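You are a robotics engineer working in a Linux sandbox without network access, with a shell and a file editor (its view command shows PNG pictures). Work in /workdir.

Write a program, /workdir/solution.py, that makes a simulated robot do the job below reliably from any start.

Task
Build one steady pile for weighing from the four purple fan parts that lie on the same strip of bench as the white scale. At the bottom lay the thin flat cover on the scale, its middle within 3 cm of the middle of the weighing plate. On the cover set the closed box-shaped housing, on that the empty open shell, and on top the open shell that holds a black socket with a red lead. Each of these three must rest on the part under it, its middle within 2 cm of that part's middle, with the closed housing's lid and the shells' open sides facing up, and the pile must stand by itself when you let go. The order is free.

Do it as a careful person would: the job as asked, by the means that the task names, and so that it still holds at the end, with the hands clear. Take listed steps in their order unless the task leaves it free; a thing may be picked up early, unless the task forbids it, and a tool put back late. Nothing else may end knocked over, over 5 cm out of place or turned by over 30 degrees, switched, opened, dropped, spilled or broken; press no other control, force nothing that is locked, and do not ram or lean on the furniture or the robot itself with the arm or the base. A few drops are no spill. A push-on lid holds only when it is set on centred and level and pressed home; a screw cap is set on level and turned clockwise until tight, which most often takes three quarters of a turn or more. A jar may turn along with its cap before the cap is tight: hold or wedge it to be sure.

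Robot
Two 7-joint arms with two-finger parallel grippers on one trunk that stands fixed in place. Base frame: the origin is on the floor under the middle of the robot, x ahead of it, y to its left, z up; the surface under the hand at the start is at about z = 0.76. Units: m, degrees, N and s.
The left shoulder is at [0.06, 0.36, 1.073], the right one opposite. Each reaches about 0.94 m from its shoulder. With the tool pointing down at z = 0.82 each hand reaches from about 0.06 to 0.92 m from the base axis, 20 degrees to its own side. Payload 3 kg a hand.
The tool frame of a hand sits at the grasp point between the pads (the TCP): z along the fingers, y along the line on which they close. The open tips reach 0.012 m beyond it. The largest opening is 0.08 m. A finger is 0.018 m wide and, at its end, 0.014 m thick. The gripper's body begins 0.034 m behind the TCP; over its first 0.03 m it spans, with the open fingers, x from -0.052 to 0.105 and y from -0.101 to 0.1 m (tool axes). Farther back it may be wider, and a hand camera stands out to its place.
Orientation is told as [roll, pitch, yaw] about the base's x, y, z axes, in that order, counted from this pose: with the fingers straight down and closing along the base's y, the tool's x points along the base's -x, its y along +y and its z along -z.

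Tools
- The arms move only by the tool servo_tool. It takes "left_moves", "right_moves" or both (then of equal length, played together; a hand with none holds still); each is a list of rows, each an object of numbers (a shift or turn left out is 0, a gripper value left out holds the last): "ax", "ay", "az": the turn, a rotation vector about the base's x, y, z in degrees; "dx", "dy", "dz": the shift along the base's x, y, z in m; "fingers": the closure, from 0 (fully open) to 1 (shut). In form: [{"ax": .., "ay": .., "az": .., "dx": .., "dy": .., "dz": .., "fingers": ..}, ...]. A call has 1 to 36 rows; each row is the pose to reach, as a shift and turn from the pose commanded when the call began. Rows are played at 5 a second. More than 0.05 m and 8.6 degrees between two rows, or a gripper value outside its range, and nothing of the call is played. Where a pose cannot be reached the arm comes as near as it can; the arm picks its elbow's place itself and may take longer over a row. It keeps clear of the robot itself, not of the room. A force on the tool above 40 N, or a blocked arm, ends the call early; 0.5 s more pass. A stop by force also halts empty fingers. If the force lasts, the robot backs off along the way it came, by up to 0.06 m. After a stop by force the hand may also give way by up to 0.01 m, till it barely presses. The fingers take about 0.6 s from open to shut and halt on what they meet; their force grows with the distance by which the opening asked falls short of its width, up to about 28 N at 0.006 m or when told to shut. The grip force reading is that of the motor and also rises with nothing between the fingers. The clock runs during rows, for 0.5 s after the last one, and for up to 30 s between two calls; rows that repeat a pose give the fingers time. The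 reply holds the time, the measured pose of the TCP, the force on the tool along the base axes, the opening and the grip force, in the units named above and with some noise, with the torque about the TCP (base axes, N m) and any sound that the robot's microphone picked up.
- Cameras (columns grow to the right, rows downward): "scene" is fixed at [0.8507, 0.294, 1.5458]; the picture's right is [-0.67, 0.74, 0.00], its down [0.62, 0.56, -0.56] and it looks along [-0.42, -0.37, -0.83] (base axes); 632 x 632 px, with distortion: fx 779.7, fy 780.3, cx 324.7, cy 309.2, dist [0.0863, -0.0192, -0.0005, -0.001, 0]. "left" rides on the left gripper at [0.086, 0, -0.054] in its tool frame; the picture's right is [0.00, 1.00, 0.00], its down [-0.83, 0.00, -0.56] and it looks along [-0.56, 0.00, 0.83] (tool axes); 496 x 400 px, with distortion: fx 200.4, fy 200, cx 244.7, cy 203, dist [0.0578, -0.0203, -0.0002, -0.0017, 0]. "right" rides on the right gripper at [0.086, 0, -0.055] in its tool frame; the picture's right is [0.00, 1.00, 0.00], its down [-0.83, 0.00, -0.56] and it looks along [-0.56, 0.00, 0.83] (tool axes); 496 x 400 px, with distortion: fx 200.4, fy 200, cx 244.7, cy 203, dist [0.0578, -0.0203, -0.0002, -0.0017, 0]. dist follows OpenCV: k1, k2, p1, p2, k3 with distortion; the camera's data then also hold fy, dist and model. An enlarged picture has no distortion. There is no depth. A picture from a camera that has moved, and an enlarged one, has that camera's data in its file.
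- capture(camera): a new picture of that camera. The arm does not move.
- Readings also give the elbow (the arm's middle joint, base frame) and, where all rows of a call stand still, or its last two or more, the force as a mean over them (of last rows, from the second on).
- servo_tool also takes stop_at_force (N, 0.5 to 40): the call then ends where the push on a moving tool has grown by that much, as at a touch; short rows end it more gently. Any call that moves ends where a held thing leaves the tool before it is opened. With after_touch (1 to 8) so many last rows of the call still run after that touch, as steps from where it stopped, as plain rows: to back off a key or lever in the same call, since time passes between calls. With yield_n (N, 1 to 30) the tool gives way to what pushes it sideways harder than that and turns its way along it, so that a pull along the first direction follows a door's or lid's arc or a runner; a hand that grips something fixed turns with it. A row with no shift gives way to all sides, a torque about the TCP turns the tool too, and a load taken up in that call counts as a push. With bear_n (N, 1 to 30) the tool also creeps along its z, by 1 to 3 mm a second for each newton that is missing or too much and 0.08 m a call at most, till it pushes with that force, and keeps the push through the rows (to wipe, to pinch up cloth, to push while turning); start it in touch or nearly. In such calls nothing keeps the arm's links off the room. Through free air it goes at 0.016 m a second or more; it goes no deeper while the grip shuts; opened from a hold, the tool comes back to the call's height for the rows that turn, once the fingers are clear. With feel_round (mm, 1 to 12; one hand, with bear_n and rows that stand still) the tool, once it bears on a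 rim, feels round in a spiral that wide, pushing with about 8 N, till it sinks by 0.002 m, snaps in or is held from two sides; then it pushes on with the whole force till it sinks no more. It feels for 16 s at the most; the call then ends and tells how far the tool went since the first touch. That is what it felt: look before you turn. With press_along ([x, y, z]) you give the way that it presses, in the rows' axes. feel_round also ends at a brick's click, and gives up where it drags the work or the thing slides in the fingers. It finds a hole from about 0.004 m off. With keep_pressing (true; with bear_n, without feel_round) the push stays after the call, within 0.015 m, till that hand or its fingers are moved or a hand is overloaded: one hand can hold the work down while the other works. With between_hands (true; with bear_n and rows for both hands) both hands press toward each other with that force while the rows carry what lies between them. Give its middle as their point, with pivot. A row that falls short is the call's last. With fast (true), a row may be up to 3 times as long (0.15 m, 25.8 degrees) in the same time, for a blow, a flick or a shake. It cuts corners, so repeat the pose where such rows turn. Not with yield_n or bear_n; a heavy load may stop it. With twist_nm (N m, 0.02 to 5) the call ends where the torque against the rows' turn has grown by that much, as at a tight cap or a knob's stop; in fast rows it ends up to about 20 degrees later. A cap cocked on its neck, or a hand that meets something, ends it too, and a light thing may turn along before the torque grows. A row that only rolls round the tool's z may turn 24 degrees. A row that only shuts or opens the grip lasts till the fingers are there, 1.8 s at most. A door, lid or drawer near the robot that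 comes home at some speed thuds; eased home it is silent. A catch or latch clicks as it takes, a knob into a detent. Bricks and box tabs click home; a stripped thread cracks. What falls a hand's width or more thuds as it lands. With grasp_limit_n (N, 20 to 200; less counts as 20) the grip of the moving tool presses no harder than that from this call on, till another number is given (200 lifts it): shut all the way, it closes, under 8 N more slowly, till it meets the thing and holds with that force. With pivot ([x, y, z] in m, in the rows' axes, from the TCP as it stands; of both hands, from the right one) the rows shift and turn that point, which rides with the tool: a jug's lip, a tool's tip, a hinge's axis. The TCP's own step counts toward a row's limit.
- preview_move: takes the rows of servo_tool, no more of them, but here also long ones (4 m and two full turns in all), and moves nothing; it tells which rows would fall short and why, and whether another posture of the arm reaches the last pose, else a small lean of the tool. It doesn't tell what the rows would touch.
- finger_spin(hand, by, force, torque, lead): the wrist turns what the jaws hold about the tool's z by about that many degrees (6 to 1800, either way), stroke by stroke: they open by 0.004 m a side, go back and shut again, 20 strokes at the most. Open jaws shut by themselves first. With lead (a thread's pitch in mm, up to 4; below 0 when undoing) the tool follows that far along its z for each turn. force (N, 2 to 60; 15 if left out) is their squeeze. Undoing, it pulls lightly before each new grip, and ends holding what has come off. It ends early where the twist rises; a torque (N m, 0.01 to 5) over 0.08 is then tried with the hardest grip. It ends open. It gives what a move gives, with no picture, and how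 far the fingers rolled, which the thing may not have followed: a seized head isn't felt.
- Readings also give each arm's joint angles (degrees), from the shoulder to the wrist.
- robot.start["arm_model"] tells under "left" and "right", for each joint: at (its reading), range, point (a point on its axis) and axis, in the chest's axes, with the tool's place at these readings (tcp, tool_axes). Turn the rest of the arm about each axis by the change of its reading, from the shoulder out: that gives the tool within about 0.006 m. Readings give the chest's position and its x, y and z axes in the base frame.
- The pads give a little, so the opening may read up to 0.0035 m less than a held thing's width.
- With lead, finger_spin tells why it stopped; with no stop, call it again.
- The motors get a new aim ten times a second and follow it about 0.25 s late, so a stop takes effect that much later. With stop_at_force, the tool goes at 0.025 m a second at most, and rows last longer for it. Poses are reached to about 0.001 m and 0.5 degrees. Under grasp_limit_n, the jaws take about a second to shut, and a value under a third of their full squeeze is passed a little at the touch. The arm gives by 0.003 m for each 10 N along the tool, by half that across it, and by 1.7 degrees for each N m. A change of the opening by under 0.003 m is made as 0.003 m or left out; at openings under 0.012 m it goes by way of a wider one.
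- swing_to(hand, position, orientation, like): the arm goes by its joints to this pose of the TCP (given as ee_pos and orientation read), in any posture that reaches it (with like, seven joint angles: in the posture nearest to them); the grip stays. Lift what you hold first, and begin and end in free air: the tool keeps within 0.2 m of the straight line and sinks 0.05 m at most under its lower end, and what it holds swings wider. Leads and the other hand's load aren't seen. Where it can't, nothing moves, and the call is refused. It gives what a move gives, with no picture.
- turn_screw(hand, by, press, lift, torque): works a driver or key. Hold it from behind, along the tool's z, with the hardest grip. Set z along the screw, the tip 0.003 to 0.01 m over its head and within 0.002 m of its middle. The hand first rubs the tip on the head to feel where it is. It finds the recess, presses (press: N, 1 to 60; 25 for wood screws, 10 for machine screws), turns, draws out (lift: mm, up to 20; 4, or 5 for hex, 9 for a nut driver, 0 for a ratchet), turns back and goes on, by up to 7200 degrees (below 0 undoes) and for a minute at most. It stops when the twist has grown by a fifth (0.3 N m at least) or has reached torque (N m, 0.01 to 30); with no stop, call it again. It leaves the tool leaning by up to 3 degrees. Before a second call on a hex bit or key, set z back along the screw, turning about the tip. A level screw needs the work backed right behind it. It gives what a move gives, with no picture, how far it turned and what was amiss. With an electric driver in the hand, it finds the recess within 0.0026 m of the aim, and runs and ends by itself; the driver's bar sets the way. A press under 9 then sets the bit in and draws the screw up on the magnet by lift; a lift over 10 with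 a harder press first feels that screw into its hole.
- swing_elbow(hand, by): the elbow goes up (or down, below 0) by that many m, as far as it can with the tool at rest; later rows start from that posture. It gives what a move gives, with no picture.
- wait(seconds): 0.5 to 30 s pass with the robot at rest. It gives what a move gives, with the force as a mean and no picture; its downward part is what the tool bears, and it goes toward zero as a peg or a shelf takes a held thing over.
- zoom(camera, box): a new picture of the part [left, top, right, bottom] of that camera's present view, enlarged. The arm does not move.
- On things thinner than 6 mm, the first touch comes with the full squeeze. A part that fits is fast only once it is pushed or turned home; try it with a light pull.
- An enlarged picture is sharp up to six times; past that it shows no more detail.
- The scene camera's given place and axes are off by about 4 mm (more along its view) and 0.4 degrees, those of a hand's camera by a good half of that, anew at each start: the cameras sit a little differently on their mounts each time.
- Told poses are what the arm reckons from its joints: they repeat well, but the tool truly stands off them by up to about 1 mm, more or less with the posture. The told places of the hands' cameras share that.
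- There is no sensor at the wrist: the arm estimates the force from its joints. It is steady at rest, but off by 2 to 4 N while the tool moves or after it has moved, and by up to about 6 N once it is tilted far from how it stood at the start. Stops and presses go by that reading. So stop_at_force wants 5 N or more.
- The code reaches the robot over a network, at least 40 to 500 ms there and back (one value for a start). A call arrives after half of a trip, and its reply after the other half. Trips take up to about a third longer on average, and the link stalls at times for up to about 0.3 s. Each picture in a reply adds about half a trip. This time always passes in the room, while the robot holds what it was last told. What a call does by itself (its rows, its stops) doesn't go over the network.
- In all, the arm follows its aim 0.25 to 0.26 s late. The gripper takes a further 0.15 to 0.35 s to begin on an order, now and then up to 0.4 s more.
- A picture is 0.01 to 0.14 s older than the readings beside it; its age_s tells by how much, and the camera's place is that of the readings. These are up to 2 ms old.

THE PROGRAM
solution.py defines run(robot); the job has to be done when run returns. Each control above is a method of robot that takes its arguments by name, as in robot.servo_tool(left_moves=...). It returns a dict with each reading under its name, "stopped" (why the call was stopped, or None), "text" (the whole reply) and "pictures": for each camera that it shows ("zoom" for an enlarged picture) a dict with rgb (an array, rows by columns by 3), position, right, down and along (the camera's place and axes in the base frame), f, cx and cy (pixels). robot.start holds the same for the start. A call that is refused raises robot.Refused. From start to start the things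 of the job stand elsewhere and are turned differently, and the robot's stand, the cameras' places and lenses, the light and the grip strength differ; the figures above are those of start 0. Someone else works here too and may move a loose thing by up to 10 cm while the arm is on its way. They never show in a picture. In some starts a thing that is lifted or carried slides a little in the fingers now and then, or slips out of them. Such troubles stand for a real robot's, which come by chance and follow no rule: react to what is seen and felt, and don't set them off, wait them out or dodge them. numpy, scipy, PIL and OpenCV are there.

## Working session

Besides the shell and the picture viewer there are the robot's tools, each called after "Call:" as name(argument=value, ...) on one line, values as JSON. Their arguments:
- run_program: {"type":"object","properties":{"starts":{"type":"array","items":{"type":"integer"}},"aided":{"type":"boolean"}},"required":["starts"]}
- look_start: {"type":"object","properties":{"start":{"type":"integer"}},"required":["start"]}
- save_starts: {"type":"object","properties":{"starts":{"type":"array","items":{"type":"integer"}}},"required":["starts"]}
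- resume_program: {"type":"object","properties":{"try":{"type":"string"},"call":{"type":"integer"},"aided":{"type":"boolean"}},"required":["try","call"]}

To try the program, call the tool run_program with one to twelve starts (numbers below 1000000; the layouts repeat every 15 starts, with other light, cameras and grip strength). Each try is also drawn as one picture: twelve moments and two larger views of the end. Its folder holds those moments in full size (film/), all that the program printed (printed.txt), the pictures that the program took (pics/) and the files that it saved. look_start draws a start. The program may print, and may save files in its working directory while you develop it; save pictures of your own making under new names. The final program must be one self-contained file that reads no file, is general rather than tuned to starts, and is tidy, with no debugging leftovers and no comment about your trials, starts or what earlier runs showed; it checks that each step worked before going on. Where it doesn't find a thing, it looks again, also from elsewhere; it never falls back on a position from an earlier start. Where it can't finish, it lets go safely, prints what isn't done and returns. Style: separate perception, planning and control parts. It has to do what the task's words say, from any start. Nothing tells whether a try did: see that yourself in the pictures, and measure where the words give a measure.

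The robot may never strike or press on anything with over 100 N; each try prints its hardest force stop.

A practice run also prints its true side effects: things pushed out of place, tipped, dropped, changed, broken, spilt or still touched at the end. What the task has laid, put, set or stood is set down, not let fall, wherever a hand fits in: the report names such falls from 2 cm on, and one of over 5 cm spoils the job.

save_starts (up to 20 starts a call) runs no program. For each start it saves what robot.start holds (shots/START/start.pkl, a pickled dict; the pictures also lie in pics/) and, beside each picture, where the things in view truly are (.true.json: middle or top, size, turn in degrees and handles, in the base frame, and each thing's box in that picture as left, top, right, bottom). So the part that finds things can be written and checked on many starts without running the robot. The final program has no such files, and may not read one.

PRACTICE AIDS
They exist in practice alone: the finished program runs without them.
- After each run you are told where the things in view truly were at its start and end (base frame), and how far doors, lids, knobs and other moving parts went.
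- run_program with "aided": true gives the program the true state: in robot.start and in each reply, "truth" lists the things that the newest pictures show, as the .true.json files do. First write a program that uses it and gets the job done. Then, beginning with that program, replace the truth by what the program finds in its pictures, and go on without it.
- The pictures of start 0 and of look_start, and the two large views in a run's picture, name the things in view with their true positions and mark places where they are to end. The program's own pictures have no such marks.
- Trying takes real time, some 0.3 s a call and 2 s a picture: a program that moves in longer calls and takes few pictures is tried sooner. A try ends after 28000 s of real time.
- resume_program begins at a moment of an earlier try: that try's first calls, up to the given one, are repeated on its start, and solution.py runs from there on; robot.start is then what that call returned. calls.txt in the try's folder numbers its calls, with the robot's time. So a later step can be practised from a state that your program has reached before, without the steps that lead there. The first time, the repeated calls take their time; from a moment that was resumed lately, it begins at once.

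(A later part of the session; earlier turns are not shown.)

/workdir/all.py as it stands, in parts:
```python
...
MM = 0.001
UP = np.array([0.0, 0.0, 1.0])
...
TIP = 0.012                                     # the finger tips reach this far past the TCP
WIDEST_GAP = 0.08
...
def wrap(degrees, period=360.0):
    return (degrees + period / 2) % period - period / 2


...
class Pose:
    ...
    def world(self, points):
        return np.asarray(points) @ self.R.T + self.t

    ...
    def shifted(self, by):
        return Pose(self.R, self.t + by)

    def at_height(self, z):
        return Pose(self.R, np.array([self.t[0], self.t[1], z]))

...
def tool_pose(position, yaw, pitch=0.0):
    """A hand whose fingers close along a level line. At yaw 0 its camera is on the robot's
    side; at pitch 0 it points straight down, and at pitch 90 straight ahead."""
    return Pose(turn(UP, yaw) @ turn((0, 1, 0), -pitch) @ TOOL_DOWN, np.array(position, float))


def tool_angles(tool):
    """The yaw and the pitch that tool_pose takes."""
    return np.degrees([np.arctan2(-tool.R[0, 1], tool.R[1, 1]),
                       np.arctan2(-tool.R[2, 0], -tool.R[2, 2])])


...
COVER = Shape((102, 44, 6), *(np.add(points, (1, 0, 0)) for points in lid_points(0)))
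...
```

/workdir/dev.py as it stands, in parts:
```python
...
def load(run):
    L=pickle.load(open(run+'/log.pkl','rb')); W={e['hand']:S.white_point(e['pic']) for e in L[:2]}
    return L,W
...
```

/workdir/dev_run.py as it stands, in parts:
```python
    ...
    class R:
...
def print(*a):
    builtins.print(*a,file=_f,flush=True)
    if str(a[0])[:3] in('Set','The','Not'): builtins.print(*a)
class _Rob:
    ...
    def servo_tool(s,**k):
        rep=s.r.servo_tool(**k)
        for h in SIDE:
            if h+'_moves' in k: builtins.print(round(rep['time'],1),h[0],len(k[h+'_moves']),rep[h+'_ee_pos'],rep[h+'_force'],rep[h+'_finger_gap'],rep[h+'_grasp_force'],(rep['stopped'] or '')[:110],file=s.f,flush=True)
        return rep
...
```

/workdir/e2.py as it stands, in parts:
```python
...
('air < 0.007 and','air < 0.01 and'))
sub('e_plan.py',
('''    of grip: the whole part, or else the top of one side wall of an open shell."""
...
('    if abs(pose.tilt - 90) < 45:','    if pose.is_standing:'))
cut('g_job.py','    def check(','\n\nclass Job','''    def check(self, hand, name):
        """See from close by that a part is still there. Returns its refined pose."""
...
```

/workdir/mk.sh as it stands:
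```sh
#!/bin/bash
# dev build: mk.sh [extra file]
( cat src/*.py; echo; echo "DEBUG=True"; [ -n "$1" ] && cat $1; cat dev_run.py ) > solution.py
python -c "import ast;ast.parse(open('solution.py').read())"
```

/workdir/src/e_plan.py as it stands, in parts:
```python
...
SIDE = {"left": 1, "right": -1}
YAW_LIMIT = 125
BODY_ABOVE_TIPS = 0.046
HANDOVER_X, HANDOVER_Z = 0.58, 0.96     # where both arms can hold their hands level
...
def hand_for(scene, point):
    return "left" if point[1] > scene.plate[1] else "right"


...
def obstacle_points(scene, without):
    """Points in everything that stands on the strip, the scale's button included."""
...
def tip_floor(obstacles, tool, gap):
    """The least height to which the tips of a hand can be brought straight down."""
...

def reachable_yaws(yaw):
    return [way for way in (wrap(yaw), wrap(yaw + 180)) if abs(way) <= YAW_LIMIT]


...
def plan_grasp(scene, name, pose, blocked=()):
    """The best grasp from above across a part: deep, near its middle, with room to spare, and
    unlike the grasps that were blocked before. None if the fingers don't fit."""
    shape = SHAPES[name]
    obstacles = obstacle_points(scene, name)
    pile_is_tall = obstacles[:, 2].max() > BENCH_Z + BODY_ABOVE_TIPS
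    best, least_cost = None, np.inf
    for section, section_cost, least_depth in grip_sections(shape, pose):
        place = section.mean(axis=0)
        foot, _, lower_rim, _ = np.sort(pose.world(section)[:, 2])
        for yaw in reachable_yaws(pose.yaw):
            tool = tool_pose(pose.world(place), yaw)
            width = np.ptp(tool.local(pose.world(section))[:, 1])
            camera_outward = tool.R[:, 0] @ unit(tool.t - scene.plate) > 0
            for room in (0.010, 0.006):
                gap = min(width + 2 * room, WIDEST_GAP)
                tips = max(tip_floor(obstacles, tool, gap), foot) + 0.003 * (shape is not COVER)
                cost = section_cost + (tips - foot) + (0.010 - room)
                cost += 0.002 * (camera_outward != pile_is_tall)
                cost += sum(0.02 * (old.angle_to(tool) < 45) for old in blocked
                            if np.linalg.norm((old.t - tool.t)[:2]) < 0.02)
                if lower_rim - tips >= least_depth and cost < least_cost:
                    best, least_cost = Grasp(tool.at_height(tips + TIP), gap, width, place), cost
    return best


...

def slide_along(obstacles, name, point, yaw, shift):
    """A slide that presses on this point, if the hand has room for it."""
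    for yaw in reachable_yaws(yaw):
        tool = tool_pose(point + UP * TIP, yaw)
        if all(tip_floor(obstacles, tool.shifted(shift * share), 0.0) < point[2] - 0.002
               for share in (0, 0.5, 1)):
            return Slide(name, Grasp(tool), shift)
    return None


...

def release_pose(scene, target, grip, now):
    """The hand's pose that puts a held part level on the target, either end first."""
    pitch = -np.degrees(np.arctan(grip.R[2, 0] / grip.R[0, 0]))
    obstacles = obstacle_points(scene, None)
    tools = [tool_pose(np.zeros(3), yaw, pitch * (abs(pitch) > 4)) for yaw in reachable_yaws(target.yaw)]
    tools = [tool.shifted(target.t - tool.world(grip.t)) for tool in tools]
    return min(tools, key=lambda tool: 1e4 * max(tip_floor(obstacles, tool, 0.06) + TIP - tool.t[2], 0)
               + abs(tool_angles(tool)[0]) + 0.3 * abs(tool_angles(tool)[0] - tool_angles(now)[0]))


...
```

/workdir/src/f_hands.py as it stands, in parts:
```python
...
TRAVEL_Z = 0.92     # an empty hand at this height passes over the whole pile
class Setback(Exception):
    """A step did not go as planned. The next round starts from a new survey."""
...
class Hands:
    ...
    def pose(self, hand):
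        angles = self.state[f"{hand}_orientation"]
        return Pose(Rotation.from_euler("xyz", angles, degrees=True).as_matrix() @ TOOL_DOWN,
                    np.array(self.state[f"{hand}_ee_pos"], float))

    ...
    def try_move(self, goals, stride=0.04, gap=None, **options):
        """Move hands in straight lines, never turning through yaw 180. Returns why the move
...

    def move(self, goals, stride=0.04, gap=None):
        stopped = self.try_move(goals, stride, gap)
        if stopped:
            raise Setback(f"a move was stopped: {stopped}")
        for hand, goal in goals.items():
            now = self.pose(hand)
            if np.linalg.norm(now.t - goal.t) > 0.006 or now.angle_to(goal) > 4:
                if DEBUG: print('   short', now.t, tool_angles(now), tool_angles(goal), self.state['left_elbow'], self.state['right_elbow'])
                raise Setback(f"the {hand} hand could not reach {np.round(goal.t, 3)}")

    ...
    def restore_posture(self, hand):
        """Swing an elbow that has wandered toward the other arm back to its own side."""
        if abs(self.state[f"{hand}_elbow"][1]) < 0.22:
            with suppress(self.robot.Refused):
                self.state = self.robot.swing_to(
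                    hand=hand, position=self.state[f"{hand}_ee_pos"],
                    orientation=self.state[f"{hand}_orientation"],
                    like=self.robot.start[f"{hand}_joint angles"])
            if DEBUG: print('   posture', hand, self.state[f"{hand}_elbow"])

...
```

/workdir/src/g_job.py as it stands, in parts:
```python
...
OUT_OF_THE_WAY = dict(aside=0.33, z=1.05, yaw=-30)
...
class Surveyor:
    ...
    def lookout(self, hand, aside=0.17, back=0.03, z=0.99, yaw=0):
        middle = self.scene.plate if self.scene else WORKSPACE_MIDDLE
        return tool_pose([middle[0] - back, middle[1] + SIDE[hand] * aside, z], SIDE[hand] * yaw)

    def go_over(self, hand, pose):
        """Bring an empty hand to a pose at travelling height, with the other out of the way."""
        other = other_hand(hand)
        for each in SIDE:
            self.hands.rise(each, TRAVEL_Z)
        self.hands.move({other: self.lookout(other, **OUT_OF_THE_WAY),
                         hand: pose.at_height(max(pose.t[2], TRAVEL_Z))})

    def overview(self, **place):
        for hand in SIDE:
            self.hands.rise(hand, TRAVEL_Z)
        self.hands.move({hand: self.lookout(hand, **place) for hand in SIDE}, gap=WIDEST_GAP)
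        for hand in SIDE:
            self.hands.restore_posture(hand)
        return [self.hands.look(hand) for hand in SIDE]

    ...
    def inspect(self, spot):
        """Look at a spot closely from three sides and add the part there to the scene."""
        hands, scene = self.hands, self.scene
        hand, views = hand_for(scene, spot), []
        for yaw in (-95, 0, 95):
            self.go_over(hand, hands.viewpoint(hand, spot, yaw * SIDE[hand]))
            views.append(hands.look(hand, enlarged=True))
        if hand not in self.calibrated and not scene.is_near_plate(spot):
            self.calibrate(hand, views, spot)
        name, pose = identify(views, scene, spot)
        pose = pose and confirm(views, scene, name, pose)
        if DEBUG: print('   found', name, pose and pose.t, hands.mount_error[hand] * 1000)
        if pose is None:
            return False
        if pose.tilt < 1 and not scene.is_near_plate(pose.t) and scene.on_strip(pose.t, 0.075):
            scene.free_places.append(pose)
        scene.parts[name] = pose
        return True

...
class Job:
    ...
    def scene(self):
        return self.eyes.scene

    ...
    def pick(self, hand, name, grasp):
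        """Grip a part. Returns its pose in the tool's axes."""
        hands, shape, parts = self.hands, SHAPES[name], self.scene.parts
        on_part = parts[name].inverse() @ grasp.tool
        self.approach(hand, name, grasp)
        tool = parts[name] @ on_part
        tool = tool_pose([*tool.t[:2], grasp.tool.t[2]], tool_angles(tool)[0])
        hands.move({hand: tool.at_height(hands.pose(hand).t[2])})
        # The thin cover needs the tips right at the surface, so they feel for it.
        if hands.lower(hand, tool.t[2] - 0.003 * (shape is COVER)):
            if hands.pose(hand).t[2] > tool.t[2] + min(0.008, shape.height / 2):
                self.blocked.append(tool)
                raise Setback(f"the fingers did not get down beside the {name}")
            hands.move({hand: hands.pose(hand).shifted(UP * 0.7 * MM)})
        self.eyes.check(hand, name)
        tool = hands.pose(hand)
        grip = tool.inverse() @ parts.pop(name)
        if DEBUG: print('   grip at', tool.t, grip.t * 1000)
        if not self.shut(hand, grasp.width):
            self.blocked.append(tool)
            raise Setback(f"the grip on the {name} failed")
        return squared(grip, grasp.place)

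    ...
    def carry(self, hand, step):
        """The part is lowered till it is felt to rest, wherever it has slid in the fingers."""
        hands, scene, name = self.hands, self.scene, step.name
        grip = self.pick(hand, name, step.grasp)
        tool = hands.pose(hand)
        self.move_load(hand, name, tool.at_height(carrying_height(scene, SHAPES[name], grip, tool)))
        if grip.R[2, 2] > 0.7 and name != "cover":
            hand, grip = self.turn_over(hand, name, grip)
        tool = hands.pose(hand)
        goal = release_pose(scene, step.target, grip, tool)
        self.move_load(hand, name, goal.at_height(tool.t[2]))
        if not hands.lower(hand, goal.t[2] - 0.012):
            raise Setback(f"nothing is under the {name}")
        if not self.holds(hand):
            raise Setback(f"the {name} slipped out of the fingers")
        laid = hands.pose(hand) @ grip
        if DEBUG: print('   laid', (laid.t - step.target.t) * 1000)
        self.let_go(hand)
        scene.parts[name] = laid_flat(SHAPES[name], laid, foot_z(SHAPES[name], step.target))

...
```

```bash
cd /workdir; cut -c1-200 runs/016_start12/moves.txt | sed -n 14,40p; cut -c1-200 runs/016_start11/moves.txt | sed -n 14,40p
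```

```text
49.3 r 14 [0.6295, -0.3276, 1.0498] [-0.4, 1.6, -0.1] 0.0802 0.1 
67.6 l 18 [0.629, 0.3334, 1.0504] [0.4, -0.4, -2.6] 0.0802 0.0 
67.6 r 18 [0.6503, -0.3369, 0.9233] [-0.8, 1.3, 0.5] 0.0802 0.0 
71.5 l 14 [0.6294, 0.332, 1.0495] [0.0, -0.7, -1.0] 0.0802 0.1 
71.5 r 14 [0.5856, -0.2786, 0.9237] [0.0, 1.5, 1.0] 0.0802 0.0 
75.4 l 14 [0.6299, 0.3331, 1.0505] [-0.5, -1.7, -0.8] 0.0802 0.0 
75.4 r 14 [0.6497, -0.2171, 0.9234] [0.1, 1.1, 0.4] 0.0802 0.0 
84.6 l 18 [0.6555, 0.3421, 0.9235] [0.0, -0.3, -0.3] 0.0802 0.1 
84.6 r 18 [0.6297, -0.3274, 1.0501] [-1.1, 2.1, 1.0] 0.0802 0.1 
88.5 l 14 [0.5892, 0.2827, 0.9234] [0.5, -1.9, -0.6] 0.0802 0.1 
88.5 r 14 [0.6288, -0.3271, 1.0496] [-0.6, 2.2, 1.1] 0.0802 0.1 
92.5 l 14 [0.6556, 0.222, 0.9237] [-0.5, -1.7, -0.8] 0.0802 0.1 
92.5 r 14 [0.6298, -0.3281, 1.0499] [-0.8, 1.0, -0.5] 0.0802 0.0 
96.3 l 2 [0.6557, 0.2221, 0.9238] [-0.5, -1.8, -0.9] 0.0638 0.0 
97.7 l 3 [0.6518, 0.2792, 0.9201] [0.1, -1.1, -1.3] 0.0638 0.0 
97.7 r 3 [0.6294, -0.3265, 1.0499] [-0.1, 0.6, 0.0] 0.0802 0.0 
99.4 l 5 [0.6527, 0.2787, 0.83] [0.2, 0.2, -0.5] 0.0638 0.0 
103.1 l 15 [0.6534, 0.2789, 0.7904] [0.5, -0.4, 0.2] 0.0638 0.0 
104.7 l 2 [0.6535, 0.2789, 0.7906] [0.4, -0.3, 0.1] 0.0638 0.1 
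107.2 l 9 [0.6531, 0.2781, 0.7722] [0.2, -1.6, 0.3] 0.0638 0.1 stopped in row 9 (left hand): the force on the tool changed by as much as was asked; the commanded pose now li
108.5 l 3 [0.6532, 0.2781, 0.7722] [0.5, -2.1, 0.2] 0.0638 0.1 stopped in row 3 (left hand): the force on the tool changed by as much as was asked; the commanded pose now li
109.6 l 2 [0.6533, 0.278, 0.7722] [0.4, -2.2, 0.3] 0.0638 0.6 
112.3 l 2 [0.6532, 0.2781, 0.7725] [1.0, -1.4, 0.2] 0.0426 33.6 
113.8 l 4 [0.6533, 0.2784, 0.8174] [-0.4, -0.9, -1.3] 0.0426 33.1 
117.6 l 15 [0.6537, 0.0023, 0.8174] [-2.5, -1.0, -3.2] 0.0426 32.9 
120.7 l 15 [0.6535, 0.0026, 0.7904] [2.0, -0.4, -2.0] 0.0426 33.4 stopped in row 12 (left hand): the force on the tool changed by as much as was asked; the commanded pose now l
122.0 l 6 [0.654, 0.0022, 0.7904] [1.7, -1.0, -2.2] 0.0426 33.4 stopped in row 3 (left hand): the force on the tool changed by as much as was asked; the commanded pose now li
48.8 r 14 [0.5341, -0.3772, 1.0501] [-1.3, 0.8, -1.0] 0.0802 0.0 
74.5 l 18 [0.5343, 0.284, 1.0499] [-0.4, -0.1, -0.7] 0.0802 0.1 
74.5 r 18 [0.6415, -0.288, 0.9226] [-2.4, 0.0, -1.2] 0.0802 0.1 
78.8 l 14 [0.5349, 0.2815, 1.0506] [0.1, -0.8, -0.8] 0.0802 0.1 
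78.8 r 14 [0.5735, -0.2287, 0.9234] [-0.7, -0.7, -0.8] 0.0802 0.0 
82.9 l 14 [0.5346, 0.2824, 1.0501] [0.6, 0.5, -0.1] 0.0802 0.1 
82.9 r 14 [0.6401, -0.1663, 0.9229] [-0.9, -0.3, -1.6] 0.0802 0.0 
94.3 l 18 [0.6424, 0.178, 0.923] [0.1, 0.4, 0.7] 0.0802 0.1 
94.3 r 18 [0.5337, -0.3776, 1.0503] [-1.4, 0.1, -2.0] 0.0802 0.1 
98.5 l 14 [0.576, 0.1179, 0.9254] [0.4, -0.7, -0.1] 0.0802 0.0 
98.5 r 14 [0.5346, -0.3776, 1.0506] [-2.7, -0.5, -1.7] 0.0802 0.0 
102.5 l 14 [0.6435, 0.057, 0.9237] [-0.8, -0.3, -1.9] 0.0802 0.1 
102.5 r 14 [0.535, -0.3773, 1.0488] [-4.0, -0.5, -1.5] 0.0802 0.0 
109.8 l 2 [0.6435, 0.057, 0.9237] [-0.5, -0.2, -1.7] 0.0638 0.2 
111.7 l 5 [0.5245, 0.0951, 0.9202] [-1.0, -2.2, -1.3] 0.0638 0.2 
111.7 r 5 [0.5342, -0.3774, 1.0505] [-0.5, 0.1, -0.9] 0.0802 0.1 
113.5 l 5 [0.524, 0.0953, 0.8298] [0.0, -0.9, 0.6] 0.0638 0.1 
117.3 l 15 [0.5241, 0.0949, 0.7901] [-0.1, -0.6, 0.1] 0.0638 0.0 
118.9 l 2 [0.5251, 0.0971, 0.7902] [0.5, -0.5, -0.1] 0.0638 0.0 
121.6 l 9 [0.5257, 0.097, 0.7723] [1.1, -0.7, -1.1] 0.0638 0.1 stopped in row 9 (left hand): the force on the tool changed by as much as was asked; the commanded pose now li
123.0 l 3 [0.5258, 0.0969, 0.7723] [1.7, -0.6, -1.2] 0.0638 0.1 stopped in row 3 (left hand): the force on the tool changed by as much as was asked; the commanded pose now li
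124.2 l 2 [0.5257, 0.0969, 0.7733] [1.4, -0.4, -1.9] 0.0638 0.0 
127.0 l 2 [0.5258, 0.097, 0.7732] [1.6, -0.4, -2.1] 0.0422 42.7 
128.6 l 4 [0.5255, 0.0972, 0.8178] [-0.7, -0.8, -1.7] 0.0422 42.3 
132.4 l 14 [0.5593, -0.0478, 0.8182] [-0.3, 0.1, 0.5] 0.0422 42.7 
135.7 l 14 [0.5598, -0.0478, 0.7914] [-0.6, -1.6, 0.1] 0.0422 43.0 stopped in row 12 (left hand): the force on the tool changed by as much as was asked; the commanded pose now l
137.0 l 6 [0.56, -0.048, 0.7914] [-0.7, -1.5, -0.5] 0.0422 43.4 stopped in row 2 (left hand): the force on the tool changed by as much as was asked; the commanded pose now li
```

```bash
cd /workdir; cat > solution.py <<'E'
import numpy as np
def run(robot):
    s=robot.start
    print(s['left_ee_pos'],s['left_orientation'],s['left_joint angles'],s['right_ee_pos'],s['right_joint angles'])
    print(s['text'][:600])
    rows=[dict(dx=0.065*k/13,dy=-0.06*k/13,az=95*k/13) for k in range(1,14)]
    print(robot.preview_move(left_moves=rows)['text'])
    r=robot.servo_tool(left_moves=rows+rows[-1:])
    print(r['text'])
E
sed -n 30,42p runs/015_start12/calls.txt; python - <<'E'
import pickle
s=pickle.load(open('/workdir/shots/0/start.pkl','rb'))
for h in('left','right'):
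    m=s['arm_model'][h]
    print(m if not isinstance(m,dict) else {k:v for k,v in m.items()})
E
```

```text
30 104.7 s servo_tool
31 106.0 s servo_tool
32 107.8 s servo_tool
33 111.5 s servo_tool
34 111.7 s capture
35 113.0 s servo_tool
36 115.5 s servo_tool
37 115.8 s capture
38 117.2 s servo_tool
39 119.2 s servo_tool
40 120.3 s servo_tool
41 121.4 s servo_tool
42 122.9 s servo_tool
{'at': [11.54, -13.9, 7.93, 133.12, 2.17, 60.65, 18.14], 'range': [[-164.0, 164.0], [-99.0, 99.0], [-164.0, 164.0], [6.0, 174.0], [-164.0, 164.0], [-33.0, 179.0], [-209.0, 119.0]], 'point': [[0.06, 0.36, 0.0], [0.06, 0.36, 0.0], [-0.0144, 0.3752, 0.3068], [0.0611, 0.3482, 0.3264], [0.4166, 0.2282, 0.2101], [0.4166, 0.2282, 0.2101], [0.5002, 0.2008, 0.1032]], 'axis': [[0.0, 0.0, -1.0], [0.2, 0.9798, 0.0], [0.2353, -0.048, -0.9707], [0.3292, 0.9437, 0.0331], [-0.8283, 0.2718, 0.4899], [0.3118, 0.9501, 0.0001], [-0.0004, 0.0, 1.0]], 'slides': [False, False, False, False, False, False, False], 'tcp': [0.5002, 0.2008, 0.0032], 'tool_axes': [[-1.0, 0.0005, -0.0004], [0.0005, 1.0, 0.0], [0.0004, 0.0, -1.0]]}
{'at': [10.51, -13.05, 7.19, 132.59, 1.84, 60.39, 16.61], 'range': [[-164.0, 164.0], [-99.0, 99.0], [-164.0, 164.0], [6.0, 174.0], [-164.0, 164.0], [-33.0, 179.0], [-209.0, 119.0]], 'point': [[0.06, -0.36, 0.0], [0.06, -0.36, 0.0], [-0.0102, -0.373, 0.3078], [0.0664, -0.3483, 0.3263], [0.4245, -0.2388, 0.2081], [0.4245, -0.2388, 0.2081], [0.5089, -0.2137, 0.1011]], 'axis': [[0.0, 0.0, 1.0], [-0.1825, 0.9832, 0.0], [-0.222, -0.0412, 0.9742], [-0.3009, 0.9532, -0.0282], [0.833, 0.2483, -0.4944], [-0.2858, 0.9583, -0.0003], [-0.0003, -0.0004, -1.0]], 'slides': [False, False, False, False, False, False, False], 'tcp': [0.5088, -0.2137, 0.0011], 'tool_axes': [[-1.0, 0.0001, 0.0003], [0.0001, 1.0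, -0.0004], [-0.0003, -0.0004, -1.0]]}
```

Call:
resume_program(try="016_start6", call=24)

```text
start 6: the program ran to its end; ended at 99 s after 2 calls; force stops 0; side effects: none; picture: runs/017_start6/film.png
truly, at the start (base frame, m): fan cover middle [0.496, 0.15, 0.763], turned 90.0 degrees; kitchen scale pan top [0.562, 0.0, 0.778], turned 90.0 degrees; closed fan shell middle [0.635, -0.17, 0.774], turned 90.0 degrees; fan shell middle [0.635, 0.17, 0.774], turned 90.0 degrees; fan cover middle [0.635, -0.171, 0.79], turned 90.0 degrees; wired fan shell middle [0.535, -0.26, 0.774], turned 90.0 degrees; socket lead middle [0.536, -0.262, 0.779], turned to -80.0 degrees (shut 0.0, open 105.0); kitchen scale tare button middle [0.666, 0.055, 0.779], slid to -0.0 (shut 0.0, open 0.002); charging socket middle [0.535, -0.236, 0.766], turned 90.0 degrees; small button middle [0.549, -0.24, 0.764], turned 90.0 degrees; kitchen scale middle [0.58, 0.0, 0.769], turned 90.0 degrees; belt speed dial middle [0.564, 0.465, 0.827], turned to 0.0 degrees (shut -60.0, open 60.0); belt direction switch middle [0.634, 0.462, 0.827], turned to 0.0 degrees (shut 0.0, open 60.0); marker pen middle [0.615, -0.42, 0.769], turned 90.0 degrees; belt mains switch middle [0.634, 0.528, 0.827], turned to 60.0 degrees (shut 0.0, open 60.0)
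truly, at the end (base frame, m): fan cover middle [0.496, 0.15, 0.763], turned 90.0 degrees; kitchen scale pan top [0.562, 0.0, 0.778], turned 90.0 degrees; closed fan shell middle [0.635, -0.17, 0.774], turned 90.0 degrees; fan shell middle [0.635, 0.17, 0.774], turned 90.0 degrees; fan cover middle [0.635, -0.171, 0.79], turned 90.0 degrees; wired fan shell middle [0.535, -0.26, 0.774], turned 90.0 degrees; kitchen scale tare button middle [0.666, 0.055, 0.779], slid to -0.0 (shut 0.0, open 0.002); kitchen scale middle [0.58, 0.0, 0.769], turned 90.0 degrees; socket lead middle [0.536, -0.262, 0.779], turned to -80.0 degrees (shut 0.0, open 105.0); charging socket middle [0.535, -0.236, 0.766], turned 90.0 degrees; small button middle [0.549, -0.24, 0.764], turned 90.0 degrees; marker pen middle [0.615, -0.42, 0.769], turned 90.0 degrees; belt direction switch middle [0.634, 0.462, 0.827], turned to 0.0 degrees (shut 0.0, open 60.0); belt speed dial middle [0.564, 0.465, 0.827], turned to 0.0 degrees (shut -60.0, open 60.0); belt mains switch middle [0.634, 0.528, 0.827], turned to 60.0 degrees (shut 0.0, open 60.0); pliers middle [1.059, 0.145, 0.765], turned -75.0 degrees
truly, parts that move: socket lead turns from 0 (shut) to 105 (open) degrees: -80 at the start, -80 to -80 on the way, -80 at the end; kitchen scale tare button slides from 0 (shut) to 2 (open) mm: -0 at the start, -0 to -0 on the way, -0 at the end; belt speed dial turns from -60 (shut) to 60 (open) degrees: 0 at the start, 0 to 0 on the way, 0 at the end; belt direction switch turns from 0 (shut) to 60 (open) degrees: 0 at the start, 0 to 0 on the way, 0 at the end; belt mains switch turns from 0 (shut) to 60 (open) degrees: 60 at the start, 60 to 60 on the way, 60 at the end
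[0.5855, 0.1657, 0.9235] [0.2, -0.3, 0.1] [145.9, -23.8, -124.1, 123.4, -28.1, 46.1, 39.6] [0.5324, -0.3297, 1.0501] [17.6, -11.5, -13.5, 134.5, -3.0, 56.9, -24.1]
time: 95.5
left_ee_pos: [0.5855, 0.1657, 0.9235]
left_orientation: [0.2, -0.3, 0.1]
left_force: [3.1, -0.5, -0.7]
left_torque: [0.0, 0.32, -0.1]
left_finger_gap: 0.0799
left_grasp_force: 0.1
left_joint angles: [145.9, -23.8, -124.1, 123.4, -28.1, 46.1, 39.6]
left_elbow: [0.239, 0.399, 1.344]
right_ee_pos: [0.5324, -0.3297, 1.0501]
right_orientation: [0.2, 0.0, 30.0]
right_force: [0.3, -1.2, 1.0]
right_torque: [0.2, -0.08, -0.03]
right_finger_gap: 0.0799
right_grasp_force: 0.1
right_joint angles: [17.6, -11.5, -13.5, 134.5, -3.0, 56.9, -24.1]
right_elbow: [0.0799, -0.3739, 1.3989]
left joints a
left hand would fall short: row 12, 13 (row 12: joint 1, 7 at its end (1 is at the shoulder); short by 0.009 m and 8.0 degrees; another posture of the arm reaches the last pose)
time: 98.8
left_ee_pos: [0.6391, 0.117, 0.9238]
left_orientation: [0.2, 0.1, 79.3]
left_force: [1.4, -0.9, 0.3]
left_torque: [-0.01, 0.02, -0.07]
left_finger_gap: 0.0799
left_grasp_force: 0.1
left_joint angles: [163.7, -31.1, -137.0, 107.9, -26.5, 51.6, 118.9]
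left_elbow: [0.2822, 0.3659, 1.3121]
left hand out of reach, approached as far as the arm can: row 12 (row 12: joint 1, 7 at its end (1 is at the shoulder); short by 0.009 m and 8.0 degrees)
right_ee_pos: [0.5323, -0.3297, 1.0501]
right_orientation: [0.2, 0.0, 30.0]
right_force: [1.3, -1.9, 1.1]
right_torque: [0.24, 0.0, 0.09]
right_finger_gap: 0.0799
right_grasp_force: 0.0
right_joint angles: [17.6, -11.5, -13.5, 134.5, -3.0, 56.9, -24.1]
right_elbow: [0.0811, -0.374, 1.399]
left joints allow a turn about the tool's z of: [350.0, 0.0]
chest position: [-0.0001, 0.0001, 1.073]
chest axes: [[1.0, 0.0, 0.0001], [0.0, 1.0, 0.0], [-0.0001, 0.0, 1.0]]
```

```bash
cd /workdir; cat > solution.py <<'E'
import numpy as np
def run(robot):
    s=robot.start
    print(s['text'][:420])
    r=robot.servo_tool(left_moves=[dict(fingers=1.0)]*2)
    print(r['text'][:900])
E
cut -c1-200 runs/015_start12/dbg.txt | sed -n '/Carry cover/,+8p' | head -30
```

```text
100 Carry cover [0.653 0.284 0.763] 0 90 90.0 [0.653 0.279 0.772] 0.064 -> [0.659 0.002 0.781]
   confirm cover 1.00 [ 0. -0.  2.]
   confirm cover 0.98 [ 0. -0.  1.]
   grip at [0.654 0.279 0.772] [-4.584  1.38   9.037]
Setback: the grip on the cover failed
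   scale 0.62 [0.42, 0.01]
   confirm housing 1.00 [-0. -0.  1.]
   confirm empty shell 1.00 [-1.  0. -1.]
   confirm wired shell 1.00 [ 1. -0. -1.]
142 Carry cover [0.655 0.284 0.763] 0 90 -90.0 [0.655 0.279 0.772] 0.064 -> [0.664 0.    0.781]
   confirm cover 1.00 [ 0. -0.  1.]
   confirm cover 0.98 [0. 0. 1.]
   grip at [0.655 0.278 0.772] [ 5.464 -0.326  9.334]
Note: DROP cover 0.79
Setback: the cover slipped out of the fingers
   scale 0.59 [0.42, 0.01]
   confirm housing 1.00 [ 0. -0.  1.]
   confirm empty shell 1.00 [-1. -0. -0.]
197 Carry cover [0.662 0.059 0.781] 0 161 -19.0 [0.667 0.058 0.79 ] 0.064 -> [0.664 0.    0.781]
   confirm cover 1.00 [ 0. -1.  1.]
   confirm cover 1.00 [0. 0. 1.]
   grip at [0.666 0.057 0.79 ] [4.385 0.059 9.229]
   laid [ 0.747 -1.093  0.956]
   scale 0.62 [0.41, 0.01]
   confirm cover 0.98 [-1.  2.  1.]
   tipped cover 0.6 0.7 0.98 0.98
   confirm housing 0.96 [-0.  0.  1.]
```

Call:
resume_program(try="015_start12", call=37)

```text
start 12: the program ran to its end; ended at 117 s after 1 calls; force stops 1, the hardest at 40 N; side effects: none; picture: runs/018_start12/film.png
truly, at the start (base frame, m): fan cover middle [0.653, 0.284, 0.763], turned 90.0 degrees; kitchen scale pan top [0.662, 0.0, 0.778], turned 90.0 degrees; closed fan shell middle [0.735, -0.17, 0.774], turned 90.0 degrees; fan shell middle [0.735, 0.17, 0.774], turned 90.0 degrees; fan cover middle [0.735, -0.171, 0.79], turned 90.0 degrees; wired fan shell middle [0.635, -0.26, 0.774], turned 90.0 degrees; belt speed dial middle [0.664, 0.465, 0.827], turned to 0.0 degrees (shut -60.0, open 60.0); socket lead middle [0.636, -0.262, 0.779], turned to -80.0 degrees (shut 0.0, open 105.0); charging socket middle [0.635, -0.236, 0.766], turned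 90.0 degrees; belt direction switch middle [0.734, 0.462, 0.827], turned to 0.0 degrees (shut 0.0, open 60.0); small button middle [0.649, -0.24, 0.764], turned 90.0 degrees; belt mains switch middle [0.734, 0.528, 0.827], turned to 60.0 degrees (shut 0.0, open 60.0); kitchen scale middle [0.68, 0.0, 0.769], turned 90.0 degrees; belt stop button middle [0.668, 0.575, 0.825], slid to -0.0 (shut 0.0, open 0.004); belt start button middle [0.668, 0.625, 0.825], slid to -0.0 (shut 0.0, open 0.004); kitchen scale tare button middle [0.766, 0.055, 0.779], slid to -0.0 (shut 0.0, open 0.002)
truly, at the end (base frame, m): fan cover middle [0.653, 0.283, 0.763], turned 90.0 degrees; kitchen scale pan top [0.662, 0.0, 0.778], turned 90.0 degrees; closed fan shell middle [0.735, -0.17, 0.774], turned 90.0 degrees; fan shell middle [0.735, 0.17, 0.774], turned 90.0 degrees; fan cover middle [0.735, -0.171, 0.79], turned 90.0 degrees; wired fan shell middle [0.635, -0.26, 0.774], turned 90.0 degrees; belt speed dial middle [0.664, 0.465, 0.827], turned to 0.0 degrees (shut -60.0, open 60.0); kitchen scale tare button middle [0.766, 0.055, 0.779], slid to -0.0 (shut 0.0, open 0.002); socket lead middle [0.636, -0.262, 0.779], turned to -80.0 degrees (shut 0.0, open 105.0); kitchen scale middle [0.68, 0.0, 0.769], turned 90.0 degrees; charging socket middle [0.635, -0.236, 0.766], turned 90.0 degrees; small button middle [0.649, -0.24, 0.764], turned 90.0 degrees; marker pen middle [0.715, -0.42, 0.769], turned 90.0 degrees
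truly, parts that move: belt speed dial turns from -60 (shut) to 60 (open) degrees: 0 at the start, 0 to 0 on the way, 0 at the end; socket lead turns from 0 (shut) to 105 (open) degrees: -80 at the start, -80 to -80 on the way, -80 at the end; belt direction switch turns from 0 (shut) to 60 (open) degrees: 0 at the start, 0 to 0 on the way, 0 at the end; belt mains switch turns from 0 (shut) to 60 (open) degrees: 60 at the start, 60 to 60 on the way, 60 at the end; belt stop button slides from 0 (shut) to 4 (open) mm: -0 at the start, -0 to -0 on the way, -0 at the end; belt start button slides from 0 (shut) to 4 (open) mm: -0 at the start, -0 to -0 on the way, -0 at the end; kitchen scale tare button slides from 0 (shut) to 2 (open) mm: -0 at the start, -0 to -0 on the way, -0 at the end
taken
time: 117.2
left_ee_pos: [0.6545, 0.279, 0.7726]
left_orientation: [-0.2, -0.2, 89.7]
left_force: [0.5, -0.5, -1.5]
left_mean force: [1.28, 0.62, 5.22]
left_torque: [0.06, -0.05, -0.13]
left_finger_gap: 0.0581
left_grasp_force: 0.0
left_joint angles: [13.3, 36.9, -5.3, 114.6, 6.2, 28.6, 93.4]
left_elbow: [0.3102, 0.3079, 1.2759]
right_ee_pos: [0.6294, -0.3276, 1.0504]
right_orientation: [0.3, 0.4, 29.7]
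right_force: [0.1, 1.9, 1.1]
right_mean force: [-1.76, 0.73, 1.34]
right_torque: [-0.22, -0.1, -0.08]
right_finger_gap: 0.0802
right_grasp_force: 0.1
right_joint angles: [2.0, 5.2, 1.3, 115.1, 0.0, 60.2, -26.4]
right_elbow: [0.17, -0.354, 1.3802]
left joints allow a turn about the tool's z of: [340.0, -60.0]
chest position: [0.0, 0.0, 1.0731]
chest axes: [[1.0, 0.0, -0.0001], [0.0, 1.0, 0.0], [0.0001, 0.0, 1.0]]
stops so far: 1, the hardest at 40 N
stopped in row 1 (left hand): the force
```

```bash
cd /workdir; cat ed.py; mkdir -p bak/src3; cp src/* bak/src3/; python - <<'E'
import re
def sub(f,a,b,n=1):
    s=open('src/'+f).read(); assert s.count(a)>=1,(f,a); assert n!=1 or s.count(a)==1,(f,a,s.count(a)); open('src/'+f,'w').write(s.replace(a,b))
P='e_plan.py'
sub(P,'''YAW_LIMIT = 125
''','''SHOULDER_X, SHOULDER_Y = 0.06, 0.36
YAW_LIMIT, WRIST_END = 125, 117
''')
sub(P,'''def reachable_yaws(yaw):
    return [way for way in (wrap(yaw), wrap(yaw + 180)) if abs(way) <= YAW_LIMIT]
''','''def inward_yaw_limit(hand, point):
    """How far a hand over a point can turn its camera toward the other arm."""
    bearing = np.arctan2(SHOULDER_Y - SIDE[hand] * point[1], point[0] - SHOULDER_X)
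    return np.clip(WRIST_END - np.degrees(bearing), 181 - YAW_LIMIT, YAW_LIMIT)


def reachable_yaws(hand, point, yaw):
    """The one or two yaws in which a hand over a point closes across this direction."""
    return [way for way in (wrap(yaw), wrap(yaw + 180))
            if -YAW_LIMIT <= SIDE[hand] * way <= inward_yaw_limit(hand, point)]
''')
sub(P,'for yaw in reachable_yaws(pose.yaw):','for yaw in reachable_yaws(hand_for(scene, pose.t), pose.t, pose.yaw):')
sub(P,'''def slide_along(obstacles, name, point, yaw, shift):
    """A slide that presses on this point, if the hand has room for it."""
    for yaw in reachable_yaws(yaw):
        tool = tool_pose(point + UP * TIP, yaw)
''','''def slide_along(scene, name, point, yaw, shift):
    """A slide that presses on this point, if the hand has room for it."""
    obstacles = obstacle_points(scene, name)
    for way in reachable_yaws(hand_for(scene, scene.parts[name].t), point, yaw):
        tool = tool_pose(point + UP * TIP, way)
''')
sub(P,'slide_along(obstacles, name,','slide_along(scene, name,',2)
sub(P,'''def release_pose(scene, target, grip, now):
    """The hand's pose that puts a held part level on the target, either end first."""
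    pitch = -np.degrees(np.arctan(grip.R[2, 0] / grip.R[0, 0]))
    obstacles = obstacle_points(scene, None)
    tools = [tool_pose(np.zeros(3), yaw, pitch * (abs(pitch) > 4)) for yaw in reachable_yaws(target.yaw)]
    tools = [tool.shifted(target.t - tool.world(grip.t)) for tool in tools]
    return min(tools, key=lambda tool: 1e4 * max(tip_floor(obstacles, tool, 0.06) + TIP - tool.t[2], 0)
               + abs(tool_angles(tool)[0]) + 0.3 * abs(tool_angles(tool)[0] - tool_angles(now)[0]))
''','''def release_pose(scene, hand, now, grip, target):
    """The hand's pose that puts a held part level on the target, either end first."""
    pitch = -np.degrees(np.arctan(grip.R[2, 0] / grip.R[0, 0]))
    obstacles = obstacle_points(scene, None)
    options = []
    for yaw in reachable_yaws(hand, target.t, target.yaw):
        tool = tool_pose(np.zeros(3), yaw, pitch if abs(pitch) > 4 else 0)
        tool = tool.shifted(target.t - tool.world(grip.t))
        overlap = max(tip_floor(obstacles, tool, 0.06) + TIP - tool.t[2], 0)
        options.append((1e4 * overlap + abs(yaw) + 0.3 * abs(yaw - tool_angles(now)[0]), tool))
    return min(options, key=lambda option: option[0])[1]
''')
J='g_job.py'
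sub(J,'release_pose(scene, step.target, grip, tool)','release_pose(scene, hand, tool, grip, step.target)')
sub(J,'for yaw in (-95, 0, 95):','for yaw in (-95, 0, min(95, inward_yaw_limit(hand, spot) - 8)):')
sub(J,'''        self.hands.move({other: self.lookout(other, **OUT_OF_THE_WAY),
                         hand: pose.at_height(max(pose.t[2], TRAVEL_Z))})
''','''        self.hands.move_toward({other: self.lookout(other, **OUT_OF_THE_WAY),
                                hand: pose.at_height(max(pose.t[2], TRAVEL_Z))})
''')
sub(J,'''        self.hands.move({hand: self.lookout(hand, **place) for hand in SIDE}, gap=WIDEST_GAP)
''','''        self.hands.move_toward({hand: self.lookout(hand, **place) for hand in SIDE}, gap=WIDEST_GAP)
''')
sub(J,'tool.t[2] - 0.003 * (shape is COVER)','tool.t[2] - 0.007 * (shape is COVER)')
sub(J,'UP * 0.7 * MM','UP * 1.1 * MM')
H='f_hands.py'
sub(H,'''    def move(self, goals, stride=0.04, gap=None):
        stopped = self.try_move(goals, stride, gap)
        if stopped:
            raise Setback(f"a move was stopped: {stopped}")
''','''    def move_toward(self, goals, stride=0.04, gap=None):
        """A move in free air that may fall short."""
        if stopped := self.try_move(goals, stride, gap):
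            raise Setback(f"a move was stopped: {stopped}")

    def move(self, goals, stride=0.04, gap=None):
        self.move_toward(goals, stride, gap)
''')
sub(H,'''        """Swing an elbow that has wandered toward the other arm back to its own side."""
        if abs(self.state[f"{hand}_elbow"][1]) < 0.22:
''','''        """Swing back an arm whose shoulder has wound up or whose elbow has wandered inward."""
        shoulder, elbow = self.state[f"{hand}_joint angles"][0], self.state[f"{hand}_elbow"]
        if abs(shoulder) > 90 or abs(elbow[1]) < 0.22:
''')
sub(H,'''print('   posture', hand, self.state[f"{hand}_elbow"])''','''print('   posture', hand, shoulder, elbow, self.state[f"{hand}_joint angles"])''')
s=open('dev_run.py').read()
s=s.replace("(rep['stopped'] or '')[:110]","np.round(rep[h+'_joint angles']).astype(int),(rep['stopped'] or '')[:110]")
open('dev_run.py','w').write(s)
E
./mk.sh
```

```text
def sub(f,*pairs):
    f='/workdir/src/'+f; s=open(f).read()
    for a,b in pairs:
        assert s.count(a)==1,(f,s.count(a),a); s=s.replace(a,b)
    open(f,'w').write(s)
def cut(f,a,b,new=''):
    f='/workdir/src/'+f; s=open(f).read(); i=s.index(a); j=len(s) if b is None else s.index(b,i)
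    open(f,'w').write(s[:i]+new+s[j:])
```

Call:
run_program(starts=[6,14,0], aided=true)

```text
start 6: the program ran to its end; ended at 253 s after 101 calls; force stops 0; side effects: none; picture: runs/019_start6/film.png
truly, at the start (base frame, m): fan cover middle [0.496, 0.15, 0.763], turned 90.0 degrees; kitchen scale pan top [0.562, 0.0, 0.778], turned 90.0 degrees; closed fan shell middle [0.635, -0.17, 0.774], turned 90.0 degrees; fan shell middle [0.635, 0.17, 0.774], turned 90.0 degrees; fan cover middle [0.635, -0.171, 0.79], turned 90.0 degrees; wired fan shell middle [0.535, -0.26, 0.774], turned 90.0 degrees; socket lead middle [0.536, -0.262, 0.779], turned to -80.0 degrees (shut 0.0, open 105.0); kitchen scale tare button middle [0.666, 0.055, 0.779], slid to -0.0 (shut 0.0, open 0.002); charging socket middle [0.535, -0.236, 0.766], turned 90.0 degrees; small button middle [0.549, -0.24, 0.764], turned 90.0 degrees; kitchen scale middle [0.58, 0.0, 0.769], turned 90.0 degrees; belt speed dial middle [0.564, 0.465, 0.827], turned to 0.0 degrees (shut -60.0, open 60.0); belt direction switch middle [0.634, 0.462, 0.827], turned to 0.0 degrees (shut 0.0, open 60.0); marker pen middle [0.615, -0.42, 0.769], turned 90.0 degrees; belt mains switch middle [0.634, 0.528, 0.827], turned to 60.0 degrees (shut 0.0, open 60.0)
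truly, at the end (base frame, m): fan cover middle [0.564, 0.001, 0.781], turned 1.0 degrees; kitchen scale pan top [0.562, 0.0, 0.778], turned 90.0 degrees; closed fan shell middle [0.564, 0.0, 0.798], turned -180.0 degrees; fan shell middle [0.562, 0.001, 0.831], turned -180.0 degrees; fan cover middle [0.565, 0.001, 0.814], turned -180.0 degrees; wired fan shell middle [0.562, 0.001, 0.858], turned 89.0 degrees; charging socket middle [0.562, 0.025, 0.85], turned 89.0 degrees; small button middle [0.575, 0.021, 0.848], turned 89.0 degrees; socket lead middle [0.562, -0.001, 0.863], turned to -80.1 degrees (shut 0.0, open 105.0); kitchen scale tare button middle [0.666, 0.055, 0.779], slid to -0.0 (shut 0.0, open 0.002); kitchen scale middle [0.58, 0.0, 0.769], turned 90.0 degrees; belt speed dial middle [0.564, 0.465, 0.827], turned to 0.0 degrees (shut -60.0, open 60.0); marker pen middle [0.615, -0.42, 0.769], turned 90.0 degrees; belt direction switch middle [0.634, 0.462, 0.827], turned to 0.0 degrees (shut 0.0, open 60.0); belt mains switch middle [0.634, 0.528, 0.827], turned to 60.0 degrees (shut 0.0, open 60.0)
truly, parts that move: socket lead turns from 0 (shut) to 105 (open) degrees: -80 at the start, -80.1 to -80 on the way, -80.1 at the end; kitchen scale tare button slides from 0 (shut) to 2 (open) mm: -0 at the start, -0 to -0 on the way, -0 at the end; belt speed dial turns from -60 (shut) to 60 (open) degrees: 0 at the start, 0 to 0 on the way, 0 at the end; belt direction switch turns from 0 (shut) to 60 (open) degrees: 0 at the start, 0 to 0 on the way, 0 at the end; belt mains switch turns from 0 (shut) to 60 (open) degrees: 60 at the start, 60 to 60 on the way, 60 at the end
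The pile stands on the scale.

start 14: the program ran to its end; ended at 247 s after 101 calls; force stops 0; side effects: none; picture: runs/019_start14/film.png
truly, at the start (base frame, m): fan cover middle [0.506, 0.18, 0.763], turned 90.0 degrees; kitchen scale pan top [0.562, -0.05, 0.778], turned 90.0 degrees; closed fan shell middle [0.635, -0.22, 0.774], turned 90.0 degrees; fan shell middle [0.635, 0.12, 0.774], turned 90.0 degrees; fan cover middle [0.635, -0.221, 0.79], turned 90.0 degrees; wired fan shell middle [0.535, -0.31, 0.774], turned 90.0 degrees; belt speed dial middle [0.564, 0.415, 0.827], turned to 0.0 degrees (shut -60.0, open 60.0); socket lead middle [0.536, -0.312, 0.779], turned to -80.0 degrees (shut 0.0, open 105.0); charging socket middle [0.535, -0.286, 0.766], turned 90.0 degrees; belt direction switch middle [0.634, 0.412, 0.827], turned to 0.0 degrees (shut 0.0, open 60.0); small button middle [0.549, -0.29, 0.764], turned 90.0 degrees; kitchen scale middle [0.58, -0.05, 0.769], turned 90.0 degrees; belt mains switch middle [0.634, 0.478, 0.827], turned to 60.0 degrees (shut 0.0, open 60.0); belt stop button middle [0.568, 0.525, 0.825], slid to -0.0 (shut 0.0, open 0.004); kitchen scale tare button middle [0.666, 0.005, 0.779], slid to -0.0 (shut 0.0, open 0.002); belt start button middle [0.568, 0.575, 0.825], slid to -0.0 (shut 0.0, open 0.004)
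truly, at the end (base frame, m): fan cover middle [0.567, -0.047, 0.781], turned 0.0 degrees; kitchen scale pan top [0.562, -0.05, 0.778], turned 90.0 degrees; closed fan shell middle [0.568, -0.047, 0.798], turned 180.0 degrees; fan shell middle [0.569, -0.046, 0.831], turned 179.0 degrees; fan cover middle [0.569, -0.047, 0.814], turned 180.0 degrees; wired fan shell middle [0.57, -0.045, 0.858], turned 89.0 degrees; charging socket middle [0.57, -0.021, 0.85], turned 89.0 degrees; small button middle [0.584, -0.025, 0.848], turned 89.0 degrees; socket lead middle [0.571, -0.047, 0.863], turned to -80.1 degrees (shut 0.0, open 105.0); kitchen scale tare button middle [0.666, 0.005, 0.779], slid to -0.0 (shut 0.0, open 0.002); kitchen scale middle [0.58, -0.05, 0.769], turned 90.0 degrees; belt speed dial middle [0.564, 0.415, 0.827], turned to 0.0 degrees (shut -60.0, open 60.0); marker pen middle [0.615, -0.47, 0.769], turned 90.0 degrees; belt direction switch middle [0.634, 0.412, 0.827], turned to 0.0 degrees (shut 0.0, open 60.0); belt mains switch middle [0.634, 0.478, 0.827], turned to 60.0 degrees (shut 0.0, open 60.0)
truly, parts that move: belt speed dial turns from -60 (shut) to 60 (open) degrees: 0 at the start, 0 to 0 on the way, 0 at the end; socket lead turns from 0 (shut) to 105 (open) degrees: -80 at the start, -80.1 to -80 on the way, -80.1 at the end; belt direction switch turns from 0 (shut) to 60 (open) degrees: 0 at the start, 0 to 0 on the way, 0 at the end; belt mains switch turns from 0 (shut) to 60 (open) degrees: 60 at the start, 60 to 60 on the way, 60 at the end; belt stop button slides from 0 (shut) to 4 (open) mm: -0 at the start, -0 to -0 on the way, -0 at the end; kitchen scale tare button slides from 0 (shut) to 2 (open) mm: -0 at the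 start, -0 to -0 on the way, -0 at the end; belt start button slides from 0 (shut) to 4 (open) mm: -0 at the start, -0 to -0 on the way, -0 at the end
The pile stands on the scale.

start 0: the program ran to its end; ended at 269 s after 101 calls; force stops 0; side effects: none; picture: runs/019_start0/film.png
truly, at the start (base frame, m): fan cover middle [0.541, 0.236, 0.763], turned 90.0 degrees; kitchen scale pan top [0.562, 0.0, 0.778], turned 90.0 degrees; closed fan shell middle [0.635, -0.17, 0.774], turned 90.0 degrees; fan shell middle [0.635, 0.17, 0.774], turned 90.0 degrees; fan cover middle [0.635, -0.171, 0.79], turned 90.0 degrees; wired fan shell middle [0.535, -0.26, 0.774], turned 90.0 degrees; socket lead middle [0.536, -0.262, 0.779], turned to -80.0 degrees (shut 0.0, open 105.0); charging socket middle [0.535, -0.236, 0.766], turned 90.0 degrees; small button middle [0.549, -0.24, 0.764], turned 90.0 degrees; belt speed dial middle [0.564, 0.465, 0.827], turned to 0.0 degrees (shut -60.0, open 60.0); kitchen scale tare button middle [0.666, 0.055, 0.779], slid to -0.0 (shut 0.0, open 0.002); kitchen scale middle [0.58, 0.0, 0.769], turned 90.0 degrees; marker pen middle [0.615, -0.42, 0.769], turned 90.0 degrees; belt direction switch middle [0.634, 0.462, 0.827], turned to 0.0 degrees (shut 0.0, open 60.0); belt mains switch middle [0.634, 0.528, 0.827], turned to 60.0 degrees (shut 0.0, open 60.0)
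truly, at the end (base frame, m): fan cover middle [0.561, 0.0, 0.781], turned 1.0 degrees; kitchen scale pan top [0.562, 0.0, 0.778], turned 90.0 degrees; closed fan shell middle [0.561, -0.004, 0.798], turned -179.0 degrees; fan shell middle [0.561, -0.008, 0.831], turned -179.0 degrees; fan cover middle [0.562, -0.004, 0.814], turned -179.0 degrees; wired fan shell middle [0.561, -0.011, 0.858], turned 91.0 degrees; socket lead middle [0.562, -0.014, 0.863], turned to -80.2 degrees (shut 0.0, open 105.0); charging socket middle [0.561, 0.012, 0.85], turned 91.0 degrees; small button middle [0.575, 0.009, 0.848], turned 91.0 degrees; kitchen scale tare button middle [0.666, 0.055, 0.779], slid to -0.0 (shut 0.0, open 0.002); kitchen scale middle [0.58, 0.0, 0.769], turned 90.0 degrees; marker pen middle [0.615, -0.42, 0.769], turned 90.0 degrees; belt speed dial middle [0.564, 0.465, 0.827], turned to 0.0 degrees (shut -60.0, open 60.0); belt direction switch middle [0.634, 0.462, 0.827], turned to 0.0 degrees (shut 0.0, open 60.0); belt mains switch middle [0.634, 0.528, 0.827], turned to 60.0 degrees (shut 0.0, open 60.0)
truly, parts that move: socket lead turns from 0 (shut) to 105 (open) degrees: -80 at the start, -80.2 to -80 on the way, -80.2 at the end; belt speed dial turns from -60 (shut) to 60 (open) degrees: 0 at the start, 0 to 0 on the way, 0 at the end; kitchen scale tare button slides from 0 (shut) to 2 (open) mm: -0 at the start, -0 to -0 on the way, -0 at the end; belt direction switch turns from 0 (shut) to 60 (open) degrees: 0 at the start, 0 to 0 on the way, 0 at the end; belt mains switch turns from 0 (shut) to 60 (open) degrees: 60 at the start, 60 to 60 on the way, 60 at the end; belt stop button slides from 0 (shut) to 4 (open) mm: -0 at the start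, -0 to -0 on the way, -0 at the end
The pile stands on the scale.
```

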